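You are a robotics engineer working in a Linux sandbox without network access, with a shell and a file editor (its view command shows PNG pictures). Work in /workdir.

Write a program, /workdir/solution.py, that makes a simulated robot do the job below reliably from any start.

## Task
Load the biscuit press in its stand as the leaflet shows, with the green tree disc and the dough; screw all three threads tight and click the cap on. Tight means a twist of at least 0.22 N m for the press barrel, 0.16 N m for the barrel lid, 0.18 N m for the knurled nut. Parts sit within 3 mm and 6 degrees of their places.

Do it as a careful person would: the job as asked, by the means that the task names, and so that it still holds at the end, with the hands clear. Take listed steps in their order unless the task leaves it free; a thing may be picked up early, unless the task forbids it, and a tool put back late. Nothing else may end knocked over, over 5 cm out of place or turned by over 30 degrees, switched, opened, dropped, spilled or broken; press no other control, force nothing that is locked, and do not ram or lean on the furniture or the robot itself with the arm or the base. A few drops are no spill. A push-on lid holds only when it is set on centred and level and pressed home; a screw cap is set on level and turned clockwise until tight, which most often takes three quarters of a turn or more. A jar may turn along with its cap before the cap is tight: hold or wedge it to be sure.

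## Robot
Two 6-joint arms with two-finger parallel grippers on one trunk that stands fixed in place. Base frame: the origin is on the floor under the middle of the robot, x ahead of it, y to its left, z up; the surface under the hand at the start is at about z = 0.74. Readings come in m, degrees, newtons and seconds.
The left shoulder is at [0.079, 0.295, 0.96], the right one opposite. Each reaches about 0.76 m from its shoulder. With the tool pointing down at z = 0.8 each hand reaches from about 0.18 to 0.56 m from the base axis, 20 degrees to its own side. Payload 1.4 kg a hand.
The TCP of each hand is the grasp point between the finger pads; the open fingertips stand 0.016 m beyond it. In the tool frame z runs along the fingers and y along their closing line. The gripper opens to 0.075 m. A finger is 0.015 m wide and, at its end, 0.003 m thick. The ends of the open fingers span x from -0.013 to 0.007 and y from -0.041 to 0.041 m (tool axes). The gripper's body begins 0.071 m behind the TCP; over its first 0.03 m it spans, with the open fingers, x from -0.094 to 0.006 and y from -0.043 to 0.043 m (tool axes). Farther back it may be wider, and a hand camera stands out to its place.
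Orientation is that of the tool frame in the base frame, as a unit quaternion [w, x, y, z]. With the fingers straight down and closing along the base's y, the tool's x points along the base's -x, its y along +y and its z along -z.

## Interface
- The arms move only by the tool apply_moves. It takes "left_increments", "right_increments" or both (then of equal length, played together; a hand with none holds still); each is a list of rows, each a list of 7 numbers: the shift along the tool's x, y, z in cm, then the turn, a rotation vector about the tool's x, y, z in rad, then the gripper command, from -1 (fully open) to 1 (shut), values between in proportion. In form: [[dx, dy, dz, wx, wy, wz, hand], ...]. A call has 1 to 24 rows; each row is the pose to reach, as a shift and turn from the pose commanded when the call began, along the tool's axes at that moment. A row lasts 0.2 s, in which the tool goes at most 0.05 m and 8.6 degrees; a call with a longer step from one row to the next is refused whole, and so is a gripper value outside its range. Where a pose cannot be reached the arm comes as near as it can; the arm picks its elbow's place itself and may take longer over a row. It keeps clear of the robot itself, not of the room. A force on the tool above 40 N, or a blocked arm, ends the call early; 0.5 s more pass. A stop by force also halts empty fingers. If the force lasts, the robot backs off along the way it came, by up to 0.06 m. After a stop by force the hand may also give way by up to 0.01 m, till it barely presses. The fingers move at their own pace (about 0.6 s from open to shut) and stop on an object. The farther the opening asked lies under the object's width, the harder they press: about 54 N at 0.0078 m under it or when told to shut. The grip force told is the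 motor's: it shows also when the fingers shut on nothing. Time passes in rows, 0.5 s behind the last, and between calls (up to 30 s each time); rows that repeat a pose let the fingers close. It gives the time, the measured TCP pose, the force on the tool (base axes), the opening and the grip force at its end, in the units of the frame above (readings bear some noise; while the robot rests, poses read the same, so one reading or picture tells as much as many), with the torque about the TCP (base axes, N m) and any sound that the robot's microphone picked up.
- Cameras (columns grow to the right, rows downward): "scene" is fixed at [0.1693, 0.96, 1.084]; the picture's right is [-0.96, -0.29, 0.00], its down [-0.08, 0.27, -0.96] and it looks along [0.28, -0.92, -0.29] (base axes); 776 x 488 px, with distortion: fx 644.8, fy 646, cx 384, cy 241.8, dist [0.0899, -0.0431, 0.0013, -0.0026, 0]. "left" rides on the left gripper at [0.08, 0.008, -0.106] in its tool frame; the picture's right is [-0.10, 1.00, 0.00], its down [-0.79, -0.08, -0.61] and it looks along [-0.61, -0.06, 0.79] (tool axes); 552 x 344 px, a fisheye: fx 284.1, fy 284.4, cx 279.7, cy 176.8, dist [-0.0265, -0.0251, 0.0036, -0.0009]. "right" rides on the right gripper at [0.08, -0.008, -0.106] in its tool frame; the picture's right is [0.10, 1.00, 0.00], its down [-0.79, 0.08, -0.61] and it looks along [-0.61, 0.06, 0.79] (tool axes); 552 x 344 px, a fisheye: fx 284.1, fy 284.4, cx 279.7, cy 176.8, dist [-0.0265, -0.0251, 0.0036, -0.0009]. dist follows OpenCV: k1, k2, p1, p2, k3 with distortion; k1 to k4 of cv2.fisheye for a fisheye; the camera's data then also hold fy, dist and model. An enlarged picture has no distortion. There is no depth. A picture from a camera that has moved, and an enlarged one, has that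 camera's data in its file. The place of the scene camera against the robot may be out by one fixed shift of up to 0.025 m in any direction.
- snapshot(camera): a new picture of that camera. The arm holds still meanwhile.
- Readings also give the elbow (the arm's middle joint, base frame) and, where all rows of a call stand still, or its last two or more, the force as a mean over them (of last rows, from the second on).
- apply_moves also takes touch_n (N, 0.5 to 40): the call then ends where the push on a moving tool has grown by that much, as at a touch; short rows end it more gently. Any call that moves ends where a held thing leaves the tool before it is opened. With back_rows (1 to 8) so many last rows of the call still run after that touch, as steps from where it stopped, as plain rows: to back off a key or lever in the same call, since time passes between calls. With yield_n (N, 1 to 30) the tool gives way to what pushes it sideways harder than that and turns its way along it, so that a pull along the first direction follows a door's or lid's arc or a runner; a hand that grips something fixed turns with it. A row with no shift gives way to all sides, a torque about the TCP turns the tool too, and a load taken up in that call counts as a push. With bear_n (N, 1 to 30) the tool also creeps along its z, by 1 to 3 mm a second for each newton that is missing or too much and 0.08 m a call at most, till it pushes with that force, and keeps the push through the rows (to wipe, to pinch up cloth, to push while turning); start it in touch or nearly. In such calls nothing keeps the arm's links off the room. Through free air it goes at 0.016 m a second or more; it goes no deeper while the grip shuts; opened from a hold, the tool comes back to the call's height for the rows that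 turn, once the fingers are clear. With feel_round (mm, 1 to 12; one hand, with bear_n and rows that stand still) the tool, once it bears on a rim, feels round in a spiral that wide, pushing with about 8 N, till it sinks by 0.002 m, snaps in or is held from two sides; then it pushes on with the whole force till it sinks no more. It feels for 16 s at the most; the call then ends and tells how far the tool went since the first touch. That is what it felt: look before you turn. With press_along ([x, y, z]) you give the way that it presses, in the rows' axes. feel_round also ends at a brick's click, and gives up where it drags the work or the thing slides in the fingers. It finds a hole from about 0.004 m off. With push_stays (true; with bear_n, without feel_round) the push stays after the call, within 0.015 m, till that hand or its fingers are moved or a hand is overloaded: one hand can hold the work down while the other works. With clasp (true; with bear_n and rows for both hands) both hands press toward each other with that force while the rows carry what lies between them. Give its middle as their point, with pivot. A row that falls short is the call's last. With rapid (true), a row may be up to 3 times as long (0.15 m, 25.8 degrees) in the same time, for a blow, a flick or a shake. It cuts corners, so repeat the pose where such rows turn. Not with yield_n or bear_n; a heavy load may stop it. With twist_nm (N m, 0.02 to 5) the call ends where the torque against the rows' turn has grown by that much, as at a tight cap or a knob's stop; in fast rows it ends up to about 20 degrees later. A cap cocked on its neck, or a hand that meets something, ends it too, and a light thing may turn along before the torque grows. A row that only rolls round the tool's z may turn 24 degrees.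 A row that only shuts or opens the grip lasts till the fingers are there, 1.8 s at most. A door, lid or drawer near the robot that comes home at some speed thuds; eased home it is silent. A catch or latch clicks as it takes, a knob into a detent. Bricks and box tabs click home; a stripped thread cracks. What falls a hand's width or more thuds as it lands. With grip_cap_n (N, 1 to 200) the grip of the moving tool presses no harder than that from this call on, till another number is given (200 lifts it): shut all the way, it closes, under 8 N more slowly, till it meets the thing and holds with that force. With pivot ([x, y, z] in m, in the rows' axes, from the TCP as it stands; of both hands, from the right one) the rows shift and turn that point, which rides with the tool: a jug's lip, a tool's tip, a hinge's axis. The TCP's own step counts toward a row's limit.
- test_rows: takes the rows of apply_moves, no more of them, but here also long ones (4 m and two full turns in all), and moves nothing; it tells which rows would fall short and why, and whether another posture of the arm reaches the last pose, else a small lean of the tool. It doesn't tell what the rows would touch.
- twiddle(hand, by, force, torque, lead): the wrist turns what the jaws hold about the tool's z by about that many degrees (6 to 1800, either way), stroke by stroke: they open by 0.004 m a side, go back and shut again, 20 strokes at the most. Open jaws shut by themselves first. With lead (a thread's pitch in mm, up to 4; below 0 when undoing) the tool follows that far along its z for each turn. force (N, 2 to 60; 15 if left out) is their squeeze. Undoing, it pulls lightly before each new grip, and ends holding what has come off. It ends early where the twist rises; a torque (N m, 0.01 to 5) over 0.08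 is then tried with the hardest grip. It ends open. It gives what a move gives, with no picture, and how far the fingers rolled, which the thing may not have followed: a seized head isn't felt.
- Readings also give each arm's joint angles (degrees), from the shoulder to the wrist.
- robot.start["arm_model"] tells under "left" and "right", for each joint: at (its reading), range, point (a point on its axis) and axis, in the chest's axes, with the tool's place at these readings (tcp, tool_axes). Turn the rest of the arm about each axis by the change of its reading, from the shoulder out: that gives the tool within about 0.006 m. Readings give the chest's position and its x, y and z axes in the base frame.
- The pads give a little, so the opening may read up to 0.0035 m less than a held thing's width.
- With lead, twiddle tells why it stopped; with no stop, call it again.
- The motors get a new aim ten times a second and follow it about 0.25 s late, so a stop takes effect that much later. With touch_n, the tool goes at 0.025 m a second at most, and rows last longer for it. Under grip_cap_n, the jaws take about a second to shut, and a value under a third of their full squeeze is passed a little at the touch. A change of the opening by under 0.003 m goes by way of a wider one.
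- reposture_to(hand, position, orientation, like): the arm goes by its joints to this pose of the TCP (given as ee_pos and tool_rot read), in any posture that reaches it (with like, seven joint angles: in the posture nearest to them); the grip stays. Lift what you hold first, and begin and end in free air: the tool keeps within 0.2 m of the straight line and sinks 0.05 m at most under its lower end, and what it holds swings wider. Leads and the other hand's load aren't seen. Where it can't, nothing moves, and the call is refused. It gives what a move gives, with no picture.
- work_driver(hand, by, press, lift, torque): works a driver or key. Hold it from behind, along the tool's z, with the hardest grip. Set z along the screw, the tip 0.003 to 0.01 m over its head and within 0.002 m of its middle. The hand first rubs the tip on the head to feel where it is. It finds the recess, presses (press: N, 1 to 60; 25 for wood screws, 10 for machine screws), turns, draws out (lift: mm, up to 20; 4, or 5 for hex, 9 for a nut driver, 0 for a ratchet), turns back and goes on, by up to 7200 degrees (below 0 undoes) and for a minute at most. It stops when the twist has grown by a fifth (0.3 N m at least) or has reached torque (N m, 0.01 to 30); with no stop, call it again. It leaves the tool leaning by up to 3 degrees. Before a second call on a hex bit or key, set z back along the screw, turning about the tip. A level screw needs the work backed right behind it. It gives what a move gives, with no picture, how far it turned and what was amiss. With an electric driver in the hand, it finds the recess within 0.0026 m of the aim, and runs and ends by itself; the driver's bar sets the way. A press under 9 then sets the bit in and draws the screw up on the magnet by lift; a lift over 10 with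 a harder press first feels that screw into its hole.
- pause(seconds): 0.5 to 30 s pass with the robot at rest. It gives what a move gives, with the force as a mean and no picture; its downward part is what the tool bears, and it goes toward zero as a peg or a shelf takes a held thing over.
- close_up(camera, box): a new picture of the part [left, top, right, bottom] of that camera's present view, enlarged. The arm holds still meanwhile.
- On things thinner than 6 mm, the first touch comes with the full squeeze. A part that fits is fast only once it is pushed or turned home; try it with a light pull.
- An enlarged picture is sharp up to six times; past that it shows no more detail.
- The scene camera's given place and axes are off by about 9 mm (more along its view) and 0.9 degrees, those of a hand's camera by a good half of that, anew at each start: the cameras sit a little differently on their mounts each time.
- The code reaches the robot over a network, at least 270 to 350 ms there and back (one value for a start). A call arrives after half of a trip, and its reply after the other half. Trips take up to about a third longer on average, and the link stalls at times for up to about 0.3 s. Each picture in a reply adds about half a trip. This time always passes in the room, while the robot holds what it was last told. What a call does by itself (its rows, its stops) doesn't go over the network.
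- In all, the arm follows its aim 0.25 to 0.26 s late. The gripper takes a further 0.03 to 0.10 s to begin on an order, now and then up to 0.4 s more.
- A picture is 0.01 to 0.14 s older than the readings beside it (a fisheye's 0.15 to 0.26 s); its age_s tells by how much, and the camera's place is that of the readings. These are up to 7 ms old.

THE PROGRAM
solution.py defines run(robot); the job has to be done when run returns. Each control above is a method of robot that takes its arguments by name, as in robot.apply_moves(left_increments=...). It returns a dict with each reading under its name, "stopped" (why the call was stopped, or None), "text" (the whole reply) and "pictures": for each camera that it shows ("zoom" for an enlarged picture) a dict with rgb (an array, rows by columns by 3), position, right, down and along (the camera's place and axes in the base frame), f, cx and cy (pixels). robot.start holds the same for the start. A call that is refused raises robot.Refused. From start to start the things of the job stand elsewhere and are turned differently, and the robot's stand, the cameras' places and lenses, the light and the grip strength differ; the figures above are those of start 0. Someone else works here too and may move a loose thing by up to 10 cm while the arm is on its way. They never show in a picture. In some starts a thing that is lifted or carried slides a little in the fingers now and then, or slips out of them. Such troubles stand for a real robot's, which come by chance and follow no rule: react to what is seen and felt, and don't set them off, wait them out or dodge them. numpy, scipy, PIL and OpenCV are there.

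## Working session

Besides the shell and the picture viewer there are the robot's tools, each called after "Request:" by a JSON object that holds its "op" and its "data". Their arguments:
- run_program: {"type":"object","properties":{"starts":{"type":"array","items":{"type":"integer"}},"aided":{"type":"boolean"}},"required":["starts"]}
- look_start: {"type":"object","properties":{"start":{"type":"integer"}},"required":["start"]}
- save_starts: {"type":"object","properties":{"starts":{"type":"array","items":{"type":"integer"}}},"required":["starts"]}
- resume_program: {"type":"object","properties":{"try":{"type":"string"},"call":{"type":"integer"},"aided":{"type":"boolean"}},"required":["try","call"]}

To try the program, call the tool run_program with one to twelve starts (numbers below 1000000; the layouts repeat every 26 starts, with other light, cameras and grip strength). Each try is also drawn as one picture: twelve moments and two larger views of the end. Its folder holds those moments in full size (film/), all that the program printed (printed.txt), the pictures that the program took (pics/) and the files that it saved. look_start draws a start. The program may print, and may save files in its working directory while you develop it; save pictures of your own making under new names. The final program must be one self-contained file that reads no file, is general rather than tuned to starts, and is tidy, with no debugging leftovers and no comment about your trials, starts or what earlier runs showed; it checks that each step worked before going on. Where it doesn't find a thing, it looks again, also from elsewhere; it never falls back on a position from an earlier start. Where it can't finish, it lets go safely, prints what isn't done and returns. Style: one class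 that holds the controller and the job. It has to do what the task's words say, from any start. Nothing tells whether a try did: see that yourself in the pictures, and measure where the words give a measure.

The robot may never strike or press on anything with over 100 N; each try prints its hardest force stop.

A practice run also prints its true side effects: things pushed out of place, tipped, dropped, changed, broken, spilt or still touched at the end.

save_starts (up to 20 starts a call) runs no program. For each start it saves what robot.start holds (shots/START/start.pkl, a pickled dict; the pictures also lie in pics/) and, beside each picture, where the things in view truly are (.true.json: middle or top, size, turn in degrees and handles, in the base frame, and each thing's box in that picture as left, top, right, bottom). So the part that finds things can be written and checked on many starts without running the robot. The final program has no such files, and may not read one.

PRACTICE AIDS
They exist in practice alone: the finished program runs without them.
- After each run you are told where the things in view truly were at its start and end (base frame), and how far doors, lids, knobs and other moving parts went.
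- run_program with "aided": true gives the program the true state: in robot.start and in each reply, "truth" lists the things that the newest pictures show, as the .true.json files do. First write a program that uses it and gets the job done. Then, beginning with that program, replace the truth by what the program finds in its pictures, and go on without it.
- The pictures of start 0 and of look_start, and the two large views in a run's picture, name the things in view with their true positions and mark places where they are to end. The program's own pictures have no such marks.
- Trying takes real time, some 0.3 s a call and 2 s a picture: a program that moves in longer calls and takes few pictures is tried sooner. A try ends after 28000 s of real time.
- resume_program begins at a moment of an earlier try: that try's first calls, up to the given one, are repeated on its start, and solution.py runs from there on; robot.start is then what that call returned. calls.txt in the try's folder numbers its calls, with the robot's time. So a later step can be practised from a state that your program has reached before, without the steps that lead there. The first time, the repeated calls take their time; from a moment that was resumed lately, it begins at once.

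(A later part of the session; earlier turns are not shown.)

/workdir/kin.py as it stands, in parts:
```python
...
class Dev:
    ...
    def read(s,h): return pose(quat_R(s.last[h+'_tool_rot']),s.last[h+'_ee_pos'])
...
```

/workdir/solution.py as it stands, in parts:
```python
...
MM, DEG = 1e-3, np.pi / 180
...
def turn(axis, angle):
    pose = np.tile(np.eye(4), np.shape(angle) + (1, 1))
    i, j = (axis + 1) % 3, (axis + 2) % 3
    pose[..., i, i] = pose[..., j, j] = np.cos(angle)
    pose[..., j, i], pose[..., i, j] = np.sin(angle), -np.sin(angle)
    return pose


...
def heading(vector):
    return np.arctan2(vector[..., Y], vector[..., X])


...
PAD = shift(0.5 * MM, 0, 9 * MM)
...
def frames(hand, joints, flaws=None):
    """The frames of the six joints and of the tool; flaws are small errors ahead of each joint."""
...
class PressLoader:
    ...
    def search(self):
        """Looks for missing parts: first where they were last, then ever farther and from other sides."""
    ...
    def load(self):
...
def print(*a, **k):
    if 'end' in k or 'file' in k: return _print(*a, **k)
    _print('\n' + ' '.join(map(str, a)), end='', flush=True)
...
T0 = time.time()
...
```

```bash
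cd /workdir && cat > c53.py <<'E'
import sys, pickle, numpy as np, re, glob
from solution import *
import builtins; print=builtins.print
for run in sys.argv[2:]:
    run=glob.glob('runs/'+run+'*')[0]
    rows=pickle.load(open(run+'/rows.pkl','rb'));log=open(run+'/log.txt').read()
    m=re.search(r'checkpoint %s_held call (\d+)'%sys.argv[1],log)
    if not m: continue
    a=int(m.group(1));print(run)
    for r in rows:
        if r['n']<=a: continue
        if r['by'] in('let_go','screw','click'): break
        h=r['hand'];T0=frames(h,r['q0'])[6]@PAD;T=frames(h,r['q'])[6]@PAD;A=frames(h,r['aims'][-1])[6]@PAD
        if r['by']=='travel': continue
        R=turn(Z,-heading(T[:,Z]))[:3,:3]
        print(' ',r['n'],h[0],r['by'].ljust(7),len(r['aims']),'moved',(R@(T-T0)[:3,3]*1e3).round(1),'aim',(R@(A-T0)[:3,3]*1e3).round(1),'dq',((r['q']-r['q0'])/DEG).round(2),'lag',((r['aims'][-1]-r['q'])/DEG).round(2),'q',(r['q']/DEG).round())
E
python3 c53.py disc 044_start103 044_start128 044_start116 043 042_start101
```

```text
runs/044_start103
  119 l drive   15 moved [  74.1 -285.1    2.9] aim [  74.9 -288.1   -3.2] dq [34.5   1.38 -2.64 -1.49 16.93 25.76] lag [ 0.4   0.8   0.09 -0.92  0.35  0.12] q [30. 46. 82. 15. 93.  1.]
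  120 r drive   16 moved [ 282.2  -19.3 -129.9] aim [ 284.6  -19.  -132.5] dq [ 30.89  43.93  -7.34 -29.69 -29.98 -36.28] lag [ 0.13  0.49  0.12 -0.63 -0.43 -0.63] q [ 15.  14. 108.  26.  60. -36.]
  123 l drive   10 moved [ -0.9   1.4 -23.7] aim [ -5.2  -2.8 -32.9] dq [ 0.17  2.15  2.11 -4.39  0.88 -0.28] lag [ 0.53  0.68  0.72 -0.64  0.28  0.36] q [30. 48. 84. 11. 94.  1.]
  124 l drive   10 moved [-1.1 -1.1 -1.6] aim [-4.3 -4.2 -9.2] dq [ 0.1  -0.12  0.71 -0.74 -0.13 -0.24] lag [0.43 0.8  0.01 0.1  0.41 0.6 ] q [30. 48. 84. 10. 93.  0.]
  127 l drive   3 moved [-0.5  0.  -2. ] aim [ -3.5  -3.1 -11.8] dq [ 0.    0.12  0.29 -0.41 -0.   -0.01] lag [ 0.41  1.01  0.23 -0.46  0.26  0.34] q [30. 48. 85.  9. 93.  0.]
  128 l drive   14 moved [ 4.5 -0.9  0.1] aim [ -1.2  -0.2 -10.1] dq [ 0.12  0.53 -0.65 -0.57  0.28  0.21] lag [-0.05  0.82  0.28  0.38 -0.14 -0.1 ] q [31. 49. 84.  9. 94.  1.]
  129 l drive   4 moved [-2.   0.   8.1] aim [ 3.   0.8 18.2] dq [ 0.   -1.03 -0.4   1.91 -0.06 -0.03] lag [-0.16 -0.79 -0.44 -0.03 -0.13 -0.15] q [31. 48. 84. 11. 94.  1.]
  132 l drive   10 moved [-1.8 -0.2 -3.1] aim [ -5.3  -3.6 -12.8] dq [ 0.02  0.25  0.09  0.14 -0.04  0.06] lag [ 0.42  0.81  0.63 -0.79  0.2   0.41] q [31. 48. 84. 11. 94.  1.]
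  135 l drive   4 moved [-0.2 -0.9 -5. ] aim [ -3.5  -3.1 -14.6] dq [ 0.1   0.54  0.27 -0.8   0.02 -0.03] lag [ 0.31  0.9   0.4  -0.53  0.22  0.37] q [31. 49. 84. 10. 94.  1.]
  136 l drive   14 moved [ 2.1 -0.4 -0.1] aim [-1.6  0.7 -9.9] dq [ 0.05  0.24 -0.26 -0.32  0.16  0.23] lag [-0.08  1.    0.06  0.07 -0.04 -0.09] q [31. 49. 84. 10. 94.  1.]
  137 l drive   4 moved [-0.6  1.  10. ] aim [ 3.   1.4 18.3] dq [-0.11 -1.1  -0.62  1.93 -0.07 -0.11] lag [-0.09 -0.72 -0.25 -0.03 -0.02 -0.06] q [31. 48. 83. 12. 94.  1.]
  140 l drive   10 moved [-0.4  0.8 -5.2] aim [ -3.9  -2.2 -14.7] dq [-0.08  0.4   0.65 -1.17  0.04  0.17] lag [ 0.34  0.92  0.26 -0.27  0.03  0.17] q [31. 48. 84. 11. 94.  1.]
  143 l drive   4 moved [ 0.4 -0.9 -5. ] aim [ -3.5  -3.4 -14.3] dq [ 0.07  0.58  0.25 -0.96 -0.07 -0.03] lag [ 0.34  0.83  0.39 -0.31  0.22  0.32] q [31. 49. 84. 10. 94.  1.]
  144 l drive   14 moved [ 2.5  1.2 -0.1] aim [-2.1  0.8 -9.6] dq [-0.08  0.22 -0.15 -0.54  0.28  0.25] lag [ 0.09  0.95 -0.06  0.51 -0.06 -0.12] q [31. 49. 84.  9. 94.  1.]
runs/044_start128
  126 l drive   21 moved [   5.8 -256.9    3.8] aim [   4.5 -259.3   -3.6] dq [ 22.93   8.78 -17.59   7.36  -2.66  -2.24] lag [ 0.27  0.74  0.13 -0.61  0.02 -0.27] q [ 28.  66.  50.  24. 104.  20.]
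  127 r drive   19 moved [ 288.7 -186.5 -131.3] aim [ 291.6 -187.1 -136.4] dq [ 24.01  75.57 -57.    -0.22 -37.07 -57.26] lag [ 0.14  1.4  -1.34  0.63 -0.49 -0.81] q [  8.  45.  58.  54.  52. -57.]
  130 l drive   10 moved [ -1.5   3.5 -25.3] aim [ -5.2   0.9 -34.2] dq [-0.25  1.45  2.98 -4.3   0.02  0.13] lag [ 0.38  0.64  0.53 -0.54  0.24  0.37] q [ 27.  67.  53.  19. 104.  20.]
  131 l drive   10 moved [0.4 0.8 1.8] aim [-3.7 -2.6 -8.9] dq [-0.12 -0.2  -0.01  0.17 -0.1   0.16] lag [ 0.5   0.84  0.54 -0.71  0.34  0.21] q [ 27.  67.  53.  20. 104.  20.]
  132 l drive   10 moved [-0.7 -1.  -2.2] aim [ -4.1  -3.4 -10.7] dq [ 0.12  0.41 -0.44  0.35  0.09  0.13] lag [ 0.38  0.43  0.98 -1.06  0.25  0.08] q [ 27.  68.  52.  20. 104.  20.]
  133 l drive   10 moved [ 0.8 -0.   4.1] aim [-3.4 -2.5 -8.5] dq [-0.02 -0.83  1.06 -0.92 -0.04 -0.23] lag [ 0.4   1.26 -0.08 -0.13  0.29  0.31] q [ 27.  67.  53.  19. 104.  20.]
  136 l drive   4 moved [ 0.  -0.3 -4.5] aim [ -4.5  -2.5 -17.3] dq [ 0.03  0.48  0.1  -0.57  0.02  0.02] lag [ 0.37  1.01  0.57 -0.7   0.23  0.31] q [ 27.  67.  53.  18. 104.  20.]
  137 l drive   14 moved [ 2.3  0.2 -2. ] aim [ -2.9   0.1 -12.8] dq [-0.01  0.49 -0.23 -0.71  0.29 -0.03] lag [ 0.12  0.82  0.17  0.36 -0.17  0.17] q [ 27.  68.  53.  18. 104.  20.]
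runs/044_start116
  113 l drive   14 moved [ 255.3 -105.9    0.2] aim [ 258.7 -108.6   -1.1] dq [ 25.67  43.24 -62.5   13.07  22.67  35.17] lag [ 0.32  0.66 -0.73 -0.24  0.28  0.3 ] q [30. 43. 88. 13. 93.  3.]
  114 r drive   17 moved [ 265.   -66.8 -173.6] aim [ 269.1  -67.3 -176.1] dq [ 34.84  57.08 -22.29 -10.16 -20.11 -43.15] lag [ 0.25  0.57 -0.18 -0.65 -0.4  -0.12] q [ 19.  27.  93.  44.  69. -43.]
  117 l drive   10 moved [  1.4   1.2 -19.4] aim [ -2.5  -1.9 -27.5] dq [-0.47  2.07  1.48 -4.09 -1.03 -0.09] lag [0.44 0.81 0.14 0.09 0.4  0.63] q [29. 46. 89.  9. 92.  3.]
  120 l drive   3 moved [ 0.8 -0.2 -3.1] aim [ -3.5  -3.  -11.9] dq [ 0.02  0.51 -0.13 -0.38  0.01  0.01] lag [ 0.39  0.69  0.69 -0.61  0.24  0.32] q [29. 46. 89.  9. 92.  3.]
  121 l drive   14 moved [ 0.9 -0.1 -0.4] aim [-2.4 -0.1 -9.1] dq [-0.05 -0.    0.3  -0.69 -0.15  0.11] lag [ 0.11  1.04 -0.22  0.35  0.27 -0.01] q [29. 46. 89.  8. 92.  3.]
runs/043_start102
  139 l drive   21 moved [   3.6 -258.     4.2] aim [   2.  -259.2   -4.1] dq [ 23.28   9.41 -19.13   8.9   -1.35  -1.06] lag [ 0.05  0.64  0.45 -0.74 -0.47 -0.29] q [ 28.  66.  49.  24. 104.  20.]
  140 r drive   19 moved [ 287.2 -189.4 -130.1] aim [ 290.6 -188.1 -135.3] dq [ 22.83  75.32 -56.21  -1.37 -38.93 -58.55] lag [ 0.35  0.6   0.11 -0.42 -0.16 -0.15] q [  7.  45.  59.  53.  51. -58.]
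  143 l drive   10 moved [ -0.4   4.7 -26.3] aim [ -4.4   2.2 -35.6] dq [-0.24  1.71  2.75 -4.4   0.42 -0.27] lag [ 0.46  1.   -0.29  0.25  0.48  0.18] q [ 28.  68.  52.  20. 105.  20.]
  144 l drive   10 moved [-0.4  0.6  0.7] aim [-3.9 -2.5 -9.3] dq [ 0.01 -0.15  0.12  0.08  0.09 -0.38] lag [ 0.45  1.16 -0.41  0.17  0.4   0.56] q [ 28.  68.  52.  20. 105.  19.]
  145 l drive   10 moved [ 0.7 -1.7  2.5] aim [ -3.6  -3.  -10. ] dq [ 0.19  0.18 -0.92  0.74  0.34  0.31] lag [ 0.26  0.97  0.51 -0.57  0.05  0.25] q [ 28.  68.  51.  20. 105.  20.]
  148 l drive   4 moved [-1.1  0.2 -5.1] aim [ -4.4  -1.9 -16.9] dq [ 0.03  0.7  -0.46  0.31  0.05  0.09] lag [ 0.31  0.73  1.12 -1.51  0.08  0.2 ] q [ 28.  69.  51.  21. 105.  20.]
  149 l drive   14 moved [ 2.4  1.  -0. ] aim [ -1.8  -0.2 -11.6] dq [-0.18 -0.11  0.61 -1.22 -0.12 -0.22] lag [ 0.28  1.14 -0.1   0.06  0.21  0.29] q [ 28.  69.  51.  20. 105.  20.]
  150 l drive   5 moved [-0.1  0.2  9.4] aim [ 2.1 -3.5 21.2] dq [ 0.02 -0.71 -0.89  1.83  0.2   0.32] lag [ 0.23 -1.1   0.01 -0.04 -0.01 -0.04] q [ 28.  68.  50.  21. 105.  20.]
  153 l drive   10 moved [-0.6 -0.8 -3.5] aim [ -5.1  -3.6 -15.5] dq [ 0.    0.17  0.46 -0.66 -0.44 -0.46] lag [ 0.43  1.07  0.19 -0.28  0.27  0.48] q [ 28.  68.  51.  21. 105.  19.]
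  156 l drive   10 moved [-1.1 -0.9 -3.4] aim [ -5.2  -3.2 -12.9] dq [ 0.08  0.46 -0.32  0.22 -0.07  0.17] lag [ 0.42  0.65  0.58 -0.52  0.36  0.27] q [ 28.  68.  50.  21. 105.  20.]
  159 l drive   3 moved [-0.8  0.1 -2.5] aim [ -4.5  -2.3 -14. ] dq [ 0.    0.1   0.31 -0.27 -0.06  0.03] lag [ 0.4   1.07  0.21 -0.53  0.31  0.27] q [ 28.  69.  51.  21. 105.  20.]
  160 l drive   14 moved [ 2.9  0.8 -0. ] aim [ -2.   -0.1 -11.5] dq [-0.02  0.4  -0.49 -0.4   0.49 -0.23] lag [ 0.15  0.96  0.09  0.21 -0.29  0.36] q [ 28.  69.  50.  20. 105.  19.]
runs/042_start101
  151 l drive   12 moved [  73.  -224.8    4.7] aim [  73.7 -226.6    0.5] dq [35.71  2.98 -4.82  0.25 -4.92 -6.72] lag [ 0.08  0.93 -0.04 -0.77 -0.47 -0.33] q [ 31.  14. 134.  -4.  95.   5.]
  152 r drive   16 moved [ 275.4  152.8 -174.9] aim [ 274.6  157.3 -179.9] dq [ 56.04  22.21  30.16 -56.56 -16.61 -16.65] lag [ 0.51  0.55  0.66 -0.77 -0.43 -0.46] q [ 41.  -7. 145.  -2.  74. -16.]
  155 l drive   10 moved [ -3.9   0.7 -26.9] aim [ -5.4  -0.6 -30.1] dq [ 0.03  4.51  2.22 -6.21  0.18  0.21] lag [ 0.41  0.52  0.16 -0.37  0.41  0.12] q [ 31.  19. 136. -11.  95.   5.]
  156 l drive   10 moved [1.9 0.1 2.3] aim [-1.5 -1.3 -3.2] dq [-0.03 -0.24 -0.24  0.13 -0.03 -0.42] lag [ 0.44  0.76  0.4  -0.51  0.44  0.53] q [ 31.  19. 135. -10.  95.   4.]
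  159 l drive   4 moved [ 1.7 -0.5 -5.1] aim [ -3.2  -1.7 -10.3] dq [ 0.03  1.21  0.15 -1.64  0.01  0.11] lag [ 0.38  0.51  0.55 -0.26  0.24  0.23] q [ 31.  20. 136. -12.  95.   5.]
  160 l drive   14 moved [ 1.9 -0.2 -0.1] aim [-2.   1.7 -6.3] dq [ 0.05  0.22  0.   -0.66  0.16  0.15] lag [-0.21  0.89 -0.04  0.4  -0.1  -0.28] q [ 31.  20. 136. -13.  95.   5.]
  161 l drive   4 moved [ 0.3  0.4 10.1] aim [ 2.9  1.3 14.3] dq [-0.1  -1.96 -0.59  2.54 -0.12 -0.15] lag [-0.18 -0.52 -0.32  0.33 -0.03 -0.17] q [ 31.  18. 135. -10.  95.   5.]
  164 l drive   10 moved [-1.6  0.6 -6.3] aim [ -5.6  -0.8 -10.3] dq [-0.04  1.18 -0.2  -0.09  0.06  0.07] lag [ 0.37  0.34  0.54 -0.3   0.24  0.35] q [ 31.  19. 135. -10.  95.   5.]
  167 l drive   10 moved [-2.4  0.1 -0.5] aim [-4.4 -1.5 -4. ] dq [ 0.08 -0.22  0.34  0.15  0.16  0.3 ] lag [ 0.31  0.5   0.28 -0.46  0.07  0.08] q [ 31.  19. 135. -10.  95.   5.]
  168 l drive   10 moved [2.  0.9 1. ] aim [-1.9 -1.6 -3.5] dq [-0.21  0.07 -0.37  0.15 -0.17 -0.43] lag [ 0.52  0.43  0.65 -0.62  0.24  0.51] q [ 31.  19. 135. -10.  95.   4.]
  169 l drive   10 moved [-1.3 -1.1  0.3] aim [-3.9 -2.6 -4.5] dq [ 0.05 -0.28  0.36 -0.17 -0.32  0.03] lag [ 0.47  0.71  0.29 -0.45  0.56  0.48] q [ 31.  19. 135. -10.  95.   5.]
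  172 l drive   4 moved [-0.2 -1.4 -4.6] aim [-3.2 -1.7 -9.6] dq [ 0.23  0.86  0.44 -1.45  0.06  0.17] lag [ 0.18  0.73  0.22 -0.27  0.2   0.16] q [ 31.  20. 136. -12.  95.   5.]
  173 l drive   14 moved [ 2.8  0.5 -0.1] aim [-0.1  2.6 -6.1] dq [-0.11  0.33 -0.15 -0.66  0.06 -0.  ] lag [-0.25  1.   -0.21  0.4  -0.05 -0.2 ] q [ 31.  20. 135. -12.  95.   5.]
  174 l drive   4 moved [-0.8  0.5  8.9] aim [ 2.9  1.7 14.4] dq [-0.08 -1.82 -0.57  2.65 -0.05 -0.11] lag [-0.25 -0.68 -0.36  0.25 -0.04 -0.14] q [ 31.  18. 135. -10.  95.   5.]
  177 l drive   10 moved [-2.   1.3 -4.7] aim [-5.  -0.9 -9.1] dq [-0.15  0.6   0.67 -1.15 -0.03 -0.1 ] lag [ 0.6   0.63  0.14 -0.05  0.54  0.45] q [ 31.  19. 136. -11.  95.   4.]
  180 l drive   4 moved [ 0.  -0.5 -4.4] aim [-3.2 -1.7 -9.2] dq [ 0.1   0.89  0.21 -1.09  0.06  0.08] lag [ 0.31  0.61  0.43 -0.53  0.2   0.26] q [ 31.  20. 136. -12.  95.   5.]
  181 l drive   14 moved [ 1.3  0.2 -0.7] aim [-0.4  1.7 -5.9] dq [ 0.09  0.28  0.01 -0.56  0.36  0.13] lag [-0.32  0.94 -0.17  0.04 -0.35 -0.24] q [ 31.  20. 136. -12.  95.   5.]
```

```bash
cd /workdir && for r in runs/0[1-4]*; do [ -f $r/log.txt ] && grep -qE "LOWER disc" $r/log.txt && echo $r && grep -E "LOWER disc|>> disc" $r/log.txt | cut -c1-170 | head -6; done
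```

```text
runs/027_start2
LOWER disc ring False [0.3 2.5 5.5] [ 2.6 -3.1  3.2] lean 1.1 grip [-4.4  0.1 -0.9 -0.3 -0.2  0.1] [3.4, -2.3, 1.5]
LOWER disc ring False [-0.7  0.5  3.3] [1.6 0.5 3.6] lean 0.3 grip [-4.4  0.1 -1.1 -0.3 -0.   0.1] [3.7, -3.4, -0.9]
LOWER disc ring True [-0.5  0.9  3.4] [0.8 1.6 3. ] lean 0.2 grip [-4.3  0.1 -0.9 -0.3 -0.   0.1] [1.1, -2.3, 0.4]
>> disc foot [ 0.6  0.6 18. ] lean 0.3 yaw 0.0 stand [558.9 -76.1] 12.0 TRUE [ 1.   1.  17.5] -84.0 0 [0.559, -0.082] 12.0
runs/030_start1
LOWER disc ring True [0.  0.3 2.6] [0.  0.3 2.6] lean 0.3 grip [ 1.4 -0.   1.8 -0.3  0.2  0.3] [-0.5, 1.0, 0.6]
>> disc foot [-0.1  0.1 17.7] lean 0.3 yaw -0.1 stand [391.2  42.7] 68.4 TRUE [ 0.   1.  17.5] -178.0 0 [0.392, 0.04] 68.0
runs/031_start4
LOWER disc ring True [-0.1  0.9  0.4] [-0.1  0.9  0.4] lean 0.3 grip [ 0.9 -0.  -1.5 -0.4 -0.4 -0. ] [0.6, 0.1, 0.8]
>> disc foot [ 0.1 -0.2 17.8] lean 0.6 yaw 0.0 stand [493.4  81.5] 49.6 TRUE [ 0.   0.  17.5] 0.0 0 [0.499, 0.074] 48.0
runs/033_start4
LOWER disc ring True [-0.5  0.3 -0.4] [-0.5  0.3 -0.4] lean 0.1 grip [-2.3  0.1  0.   0.5 -0.5 -0.3] [-1.9, -2.8, 0.0]
>> disc foot [-0.6  1.  28.3] lean 4.0 yaw 0.5 stand [501.3  73.5] 47.8 TRUE [ 1.  -1.  21.5] -103.0 15 [0.499, 0.074] 48.0
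>> disc foot [-0.6  0.7 27.4] lean 3.4 yaw -0.3 stand [501.2  73.4] 47.8 TRUE [ 2.  -2.  21.5] -101.0 15 [0.499, 0.074] 48.0
>> disc foot [-1.8 -1.  29.3] lean 3.8 yaw 0.2 stand [501.3  73.6] 47.9 TRUE [ 2.  -2.  21.5] -102.0 15 [0.499, 0.074] 48.0
>> disc foot [-0.5  0.6 27.4] lean 4.1 yaw -2.6 stand [501.4  73.5] 47.9 TRUE [ 1.  -2.  21.5] -100.0 15 [0.5, 0.074] 48.0
>> disc foot [-0.5 -2.  25.5] lean 3.7 yaw -0.5 stand [501.5  73.6] 47.9 TRUE [ 1.  -1.  21.5] -100.0 15 [0.5, 0.074] 48.0
runs/035_start30
LOWER disc ring False [ 0.6 -0.9  5.3] true [4. 1.] [3.  0.2 1.9] lean 0.5 grip [-2.9  0.2  1.4  0.3 -0.  -0.3] [-2.2, -1.3, 1.0]
LOWER disc ring True [-1.   0.2  7.2] true [0. 2.] [0.5 1.8 1.1] lean 0.3 grip [-3.   0.2  1.6  0.3 -0.1 -0.3] [-3.0, -2.8, 0.0]
>> disc foot [-0.1 -0.8 17.8] lean 0.4 yaw 0.1 stand [500.4  73.7] 47.9 TRUE [ 1.  -1.  17.5] -83.0 0 [0.499, 0.074] 48.0
runs/036_start90
LOWER disc ring True [ 0.5 -0.1  8. ] true [ 3. -1.] [ 2.9 -1.   1.3] lean 0.6 grip [-0.7 -0.   0.4 -0.2  0.1  0.1] [-2.4, 1.5, 1.4]
>> disc foot [-0.1 -1.2 17.8] lean 1.5 yaw 0.2 stand [527.2  45.8] 35.2 TRUE [ 1.  -1.  17.5] -25.0 0 [0.527, 0.046] 35.0
runs/042_start101
LOWER disc ring False [-0.1 -0.7  7.4] true [ 3. -2.] [ 3.  -2.9  2.2] lean 0.8 grip [-0.2  0.1 -0.6  0.2  0.3 -0.2] [-1.7, 0.4, 1.2]
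LOWER disc ring False [ 0.5 -0.5  6.7] true [ 3. -2.] [ 2.6 -2.5  2. ] lean 0.7 grip [-0.2  0.  -0.6  0.2  0.1 -0.2] [-0.7, 0.8, 2.4]
LOWER disc ring True [0.2 0.4 6.4] true [2. 0.] [ 1.4 -0.4  1.3] lean 0.6 grip [ 0.1  0.1 -0.9  0.2  0.2 -0.2] [-1.5, 0.5, 1.8]
>> disc foot [ 0.8 -0.2 18.3] lean 1.3 yaw -0.1 stand [385.7 120.3] 6.4 TRUE [ 1.  -1.  17.5] -145.0 0 [0.387, 0.12] 7.0
runs/043_start102
LOWER disc ring False [0.2 0.  7.3] true [1. 1.] [1.6 1.  2.1] lean 0.3 grip [-0.4 -0.1 -0.8  0.7  0.4 -0.7] [-4.8, 2.2, 1.4]
LOWER disc ring True [-0.3 -0.2  4.5] true [1. 1.] [1.8 0.6 2. ] lean 0.4 grip [-0.3 -0.1 -0.7  0.7  0.2 -0.8] [-4.6, 2.3, 0.8]
>> disc foot [ 0.4 -0.7 17.8] lean 0.2 yaw 0.1 stand [635.2  27.5] 34.0 TRUE [ 0.   0.  17.5] -137.0 0 [0.634, 0.028] 34.0
runs/044_start103
LOWER disc ring False [-0.3  0.1  4.8] true [ 4. -2.] [ 3.2 -2.5  2.7] lean 0.9 grip [-0.6  0.1 -0.7  0.6  0.3 -0.4] [-1.0, -0.1, 0.9]
LOWER disc ring False [-0.5 -0.9  7.7] true [ 1. -3.] [ 0.8 -2.8  2.6] lean 0.3 grip [-0.6  0.  -0.8  0.6  0.3 -0.4] [0.0, 0.7, 0.2]
LOWER disc ring True [ 0.4 -1.   7.3] true [ 3. -4.] [ 3.3 -2.   2.3] lean 0.8 grip [-0.6  0.  -0.8  0.6  0.3 -0.3] [-3.0, 2.7, 1.8]
>> disc foot [ 1.6 -0.1 26.1] lean 1.8 yaw -0.2 stand [543.4  35.5] 46.9 TRUE [ 2.  -3.  23.5] -78.0 26 [0.543, 0.035] -133.0
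>> disc foot [-0.   0.6 16.6] lean 1.2 yaw 0.0 stand [543.2  35.6] 46.9 TRUE [-3.   0.  33.5] -124.0 93 [0.543, 0.035] -133.0
runs/044_start116
LOWER disc ring True [ 0.9 -0.1  5.9] true [ 3. -1.] [ 2.3 -1.   2.4] lean 0.6 grip [-1.5 -0.1 -0.6 -0.8 -0.1  0.4] [-2.6, 1.2, 1.8]
>> disc foot [ 0.4 -1.3 18. ] lean 1.6 yaw 0.1 stand [527.3  45.7] 35.1 TRUE [ 2.  -1.  17.5] -26.0 0 [0.527, 0.046] 35.0
runs/044_start128
LOWER disc ring True [0.  0.4 7.5] true [2. 0.] [2.4 0.  1. ] lean 0.6 grip [-0.8 -0.1  0.3 -0.2  0.3  0.1] [-3.4, 1.5, 1.7]
>> disc foot [ 0.7 -0.4 18. ] lean 0.5 yaw -0.0 stand [634.5  27.9] 34.0 TRUE [ 1.   0.  17.5] -136.0 0 [0.634, 0.028] 34.0
```

```bash
cd /workdir && ./lq 044_start116 | cut -c1-190 | sed -n '/checkpoint bar /,$p'; ./lg 044_start116 | sed -n '/checkpoint nut_held/,$p' | cut -c1-170 | tail -62
```

```text
== checkpoint bar call 363 time 750.4 real 621
DRAG bar right cost 9.6 pitch 60 elbow 52 at [754.97 -305.01 739.96] way [-65.78 23.94]
 #373 twist 0.60 0.57
 #380 wide right bar
DRAG bar right cost 8.9 pitch 50 elbow 53 at [695.56 -284.55 739.97] way [-37.59 -13.68]
 #390 twist 1.13 1.34
 #397 wide right bar
PICK bar right cost 8.1 pitch 45 at [663.9 -298. 740. ] tilt 0 VIA [0.36 0.06]
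PICK bar left cost 3.6 pitch 51 at [363.81 57.01 739.99] tilt 0 
LOWER bar plunger True [-0.7 0.1 78. ] true [0. 0.] [-0.5 -0.8 -0.4] lean 0.1 grip [0.5 0.1 -0.6 -0.3 0.3 -0.1] [-1.6, 0.3, 0.5]
LOWER bar lid True [-0.2 -0.2 20.9] true [0. 0.] [0.3 -0.9 0.4] lean 0.2 grip [0.4 0.1 -0.4 -0.3 0.3 -0.2] [0.9, -0.4, 0.4]
>> bar foot [-0.6 -0.6 118.1] lean 0.5 yaw 90.4 stand [527.2 46.6] 35.1 TRUE [0. 0. 118.5] 126.0 0 [0.527, 0.046] 35.0
== checkpoint nut call 459 time 985.6 real 793
PICK nut right cost 2.6 pitch 48 at [686.08 -214.64 739.97] tilt 0 
LOWER nut plunger True [0.6 0.4 78. ] true [2. 0.] [0.6 -0.4 -0.1] lean 0.4 grip [0.5 0.1 0.3 0.3 0.5 -0.2] [-0.2, 0.0, -0.5]
LOWER nut lid True [0.4 -0.2 9.2] true [1. 1.] [0.3 0.2 -0.4] lean 0.0 grip [0.3 0.1 0.6 0.3 0.4 -0.2] [-1.9, -0.7, 2.4]
 #552 twist 0.19 0.33 0.36 0.55
>> nut foot [-0.1 0.1 127.3] lean 0.2 yaw 0.1 stand [527.6 47.4] 35.2 TRUE [0. 0. 127.] 123.0 0 [0.527, 0.046] 35.0
== checkpoint cap call 561 time 1199.8 real 1025
PICK cap left cost 0.6 pitch 45 at [405.43 -151.45 740.04] tilt 0 
LOWER cap plunger True [-0.7 -0.5 12.6] true [0. -1.] [-1.4 -1.5 1.9] lean 0.4 grip [-1.5 0.1 0.4 -0.1 0.1 0.1] [0.8, -0.4, 0.8]
 #597 twist -0.02 -0.01
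 #599 apply_moves heard: snap 
 #599 twist 0.00 -0.04
>> cap foot [0.1 -0.1 211.2] lean 0.3 yaw -0.4 stand [527.6 47.4] 35.2 TRUE [1. 0. 211.] -51.0 0 [0.527, 0.046] 35.0
The press is loaded, its three threads are tight and the cap has clicked on.

   #475r plunger 0.76/0/0.8 nut 0.65/0/2.1
   #476l plunger 0.83/0/0.5 nut 0.74/1/1.2 s5.2 s2.7 s1.6
   #480r plunger 0.85/0/0.4 nut 0.63/0/0.6
   #481l plunger 0.83/1/0.3 nut 0.75/0/0.9
LOWER nut plunger True [ 0.6  0.4 78. ] true [2. 0.] [ 0.6 -0.4 -0.1] lean 0.4 grip [ 0.5  0.1  0.3  0.3  0.5 -0.2] [-0.2, 0.0, -0.5]
   #489r stand 0.76/0/0.7 lid 0.65/0/0.5 nut 0.67/0/0.5
   #490l stand 0.72/5/0.9 lid 0.64/0/0.8 nut 0.68/1/0.6 s1.4
   #492r stand 0.80/0/0.4 lid 0.57/0/0.4 nut 0.69/0/0.6
   #493l stand 0.86/0/0.3 lid 0.65/0/0.8 nut 0.61/2/0.6
LOWER nut lid True [ 0.4 -0.2  9.2] true [1. 1.] [ 0.3  0.2 -0.4] lean 0.0 grip [ 0.3  0.1  0.6  0.3  0.4 -0.2] [-1.9, -0.7, 2.4]
   #496 turn 45 dz -3.0 twist 0.01 w 30.1 top 133.3 pad [ -1.8  -0.8 142.4] [2.2, 1.5, 4.8]
   #500 turn 89 dz -4.2 twist 0.04 w 30.3 top 133.1 pad [ -1.1  -1.5 139.6] [-0.4, -1.7, 0.8]
   #501l stand 0.90/0/0.5
   #505 turn 90 dz -7.1 twist 0.11 w 30.3 top 132.6 pad [ -2.7  -3.3 137.5] [-2.8, -3.3, 0.8]
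   #509 turn 90 dz -1.3 twist 0.09 w 30.0 top 132.1 pad [ -1.7   0.7 142.7] [-3.9, -2.6, 1.4]
   #510l stand 0.90/0/0.5
   #514 turn 90 dz -1.0 twist 0.09 w 29.7 top 131.6 pad [  1.4  -2.2 150.4] [-1.2, -2.7, 2.2]
   #518 turn 90 dz -1.2 twist 0.07 w 30.1 top 131.1 pad [ -0.7   0.5 144.3] [1.1, 0.2, 2.5]
   #519l stand 0.87/0/0.4
   #523 turn 89 dz -5.8 twist 0.11 w 30.0 top 130.6 pad [ -1.9  -2.6 139.9] [-2.0, -2.2, 1.0]
   #527 turn 90 dz -1.4 twist 0.10 w 29.7 top 130.1 pad [ -0.5  -0.4 141.9] [-2.5, -3.8, 1.5]
   #528l stand 0.90/0/0.2
   #532 turn 90 dz -5.7 twist 0.04 w 29.8 top 129.6 pad [ -1.7  -2.8 137.4] [-0.2, -0.5, 1.4]
   #536 turn 89 dz -1.3 twist 0.05 w 29.9 top 129.1 pad [ -0.8  -1.2 143.1] [-0.6, -0.9, 2.2]
   #537l stand 0.89/0/0.5
   #541 turn 90 dz -3.2 twist 0.12 w 29.8 top 128.6 pad [ -0.6  -2.4 143.2] [-2.7, -3.8, 1.8]
   #545 turn 90 dz -4.1 twist 0.07 w 29.9 top 128.1 pad [ -0.8  -2.9 139.2] [-3.3, -3.8, 1.1]
   #546l stand 0.89/0/0.2
   #550 apply_moves stopped in row 16 (right hand): the torque grew by the amount asked; the commanded pose is now the measured one 
   #550 turn 59 dz -1.5 twist -0.00 w 29.8 top 127.6 pad [ -0.1  -0.5 143.5] [-0.1, 0.6, 2.3]
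   #551l stand 0.89/0/0.2 nut 0.61/0/0.4
   #552 turn 1 dz -0.8 twist 0.19 w 29.8 top 127.3 pad [ -0.6  -0.9 142.7] [-3.4, -3.4, 7.3]
   #553 turn 1 dz -0.0 twist 0.33 w 29.8 top 127.3 pad [ -1.   -0.9 142.7] [-2.6, -2.0, 6.8]
   #554 turn 2 dz 0.1 twist 0.36 w 29.8 top 127.3 pad [ -0.6  -1.  142.8] [-2.1, -3.8, 7.4]
   #555 turn 2 dz -0.1 twist 0.55 w 29.8 top 127.3 pad [ -0.7  -1.1 142.7] [-4.2, -5.0, 6.7]
   #560l stand 0.88/0/0.3 ring 0.33/0/0.2 MISS-barrel 0.25/0/0.5 MISS-dough 0.18/0/1.7 plunger 0.84/0/0.2 lid 0.64/0/0.7 MISS-bar 0.16/0/0.2 nut 0.72/0/1.7
   #561r stand 0.68/1/1.1 barrel 0.45/1/0.5 dough 0.75/0/0.3 plunger 0.79/0/0.2 lid 0.60/1/1.0 MISS-bar 0.10/0/0.1 nut 0.70/0/0.5
>> nut foot [ -0.1   0.1 127.3] lean 0.2 yaw 0.1 stand [527.6  47.4] 35.2 TRUE [  0.   0. 127.] 123.0 0 [0.527, 0.046] 35.0
== checkpoint cap call 561 time 1199.8 real 1025
   #564r cap 0.78/1/1.9
   #565 wide right
PICK cap left cost 0.6 pitch 45 at [ 405.43 -151.45  740.04] tilt 0 
   #569l cap 0.83/0/0.6
   #572l cap 0.81/0/0.5 s2.3
   width 0.0363 59.0
== checkpoint cap_held call 576 time 1234.9 real 1042
   #579l plunger 0.78/1/1.1 cap 0.78/0/0.9
   #580r plunger 0.72/0/1.0 cap 0.89/1/1.4 s4.0 s1.6 s1.9
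   #584l plunger 0.83/0/0.3 cap 0.76/0/0.7
   #585r plunger 0.69/2/0.7 cap 0.80/1/0.5
LOWER cap plunger True [-0.7 -0.5 12.6] true [ 0. -1.] [-1.4 -1.5  1.9] lean 0.4 grip [-1.5  0.1  0.4 -0.1  0.1  0.1] [0.8, -0.4, 0.8]
   #591r plunger 0.77/0/0.7 lid 0.70/5/1.6 nut 0.72/2/0.8 s3.1 s1.5
   #597 turn 0 dz -1.3 twist -0.02 w 36.3 top 127.1 pad [ -3.1  -0.5 229.7] [0.7, 0.0, 2.6]
   #598 turn 0 dz -1.1 twist -0.01 w 36.3 top 127.1 pad [ -3.5  -0.2 228.6] [-1.0, 1.0, 5.9]
   #599 apply_moves heard: snap 
   #599 turn -0 dz -2.2 twist 0.00 w 36.3 top 127.1 pad [ -4.1  -0.4 226.4] [-2.6, 1.3, 7.5]
   #600 turn -0 dz 2.7 twist -0.04 w 36.3 top 127.1 pad [ -1.9  -0.3 229.1] [-1.7, -0.3, 1.0]
   #607l plunger 0.82/0/0.6 MISS-bar 0.03/0/0.2 nut 0.61/0/0.3 cap 0.71/0/0.5
   #608r plunger 0.76/0/0.2 lid 0.92/0/0.7 bar 0.35/2/0.4 nut 0.68/1/0.6 cap 0.86/0/0.2
>> cap foot [  0.1  -0.1 211.2] lean 0.3 yaw -0.4 stand [527.6  47.4] 35.2 TRUE [  1.   0. 211.] -51.0 0 [0.527, 0.046] 35.0
The press is loaded, its three threads are tight and the cap has clicked on.
```

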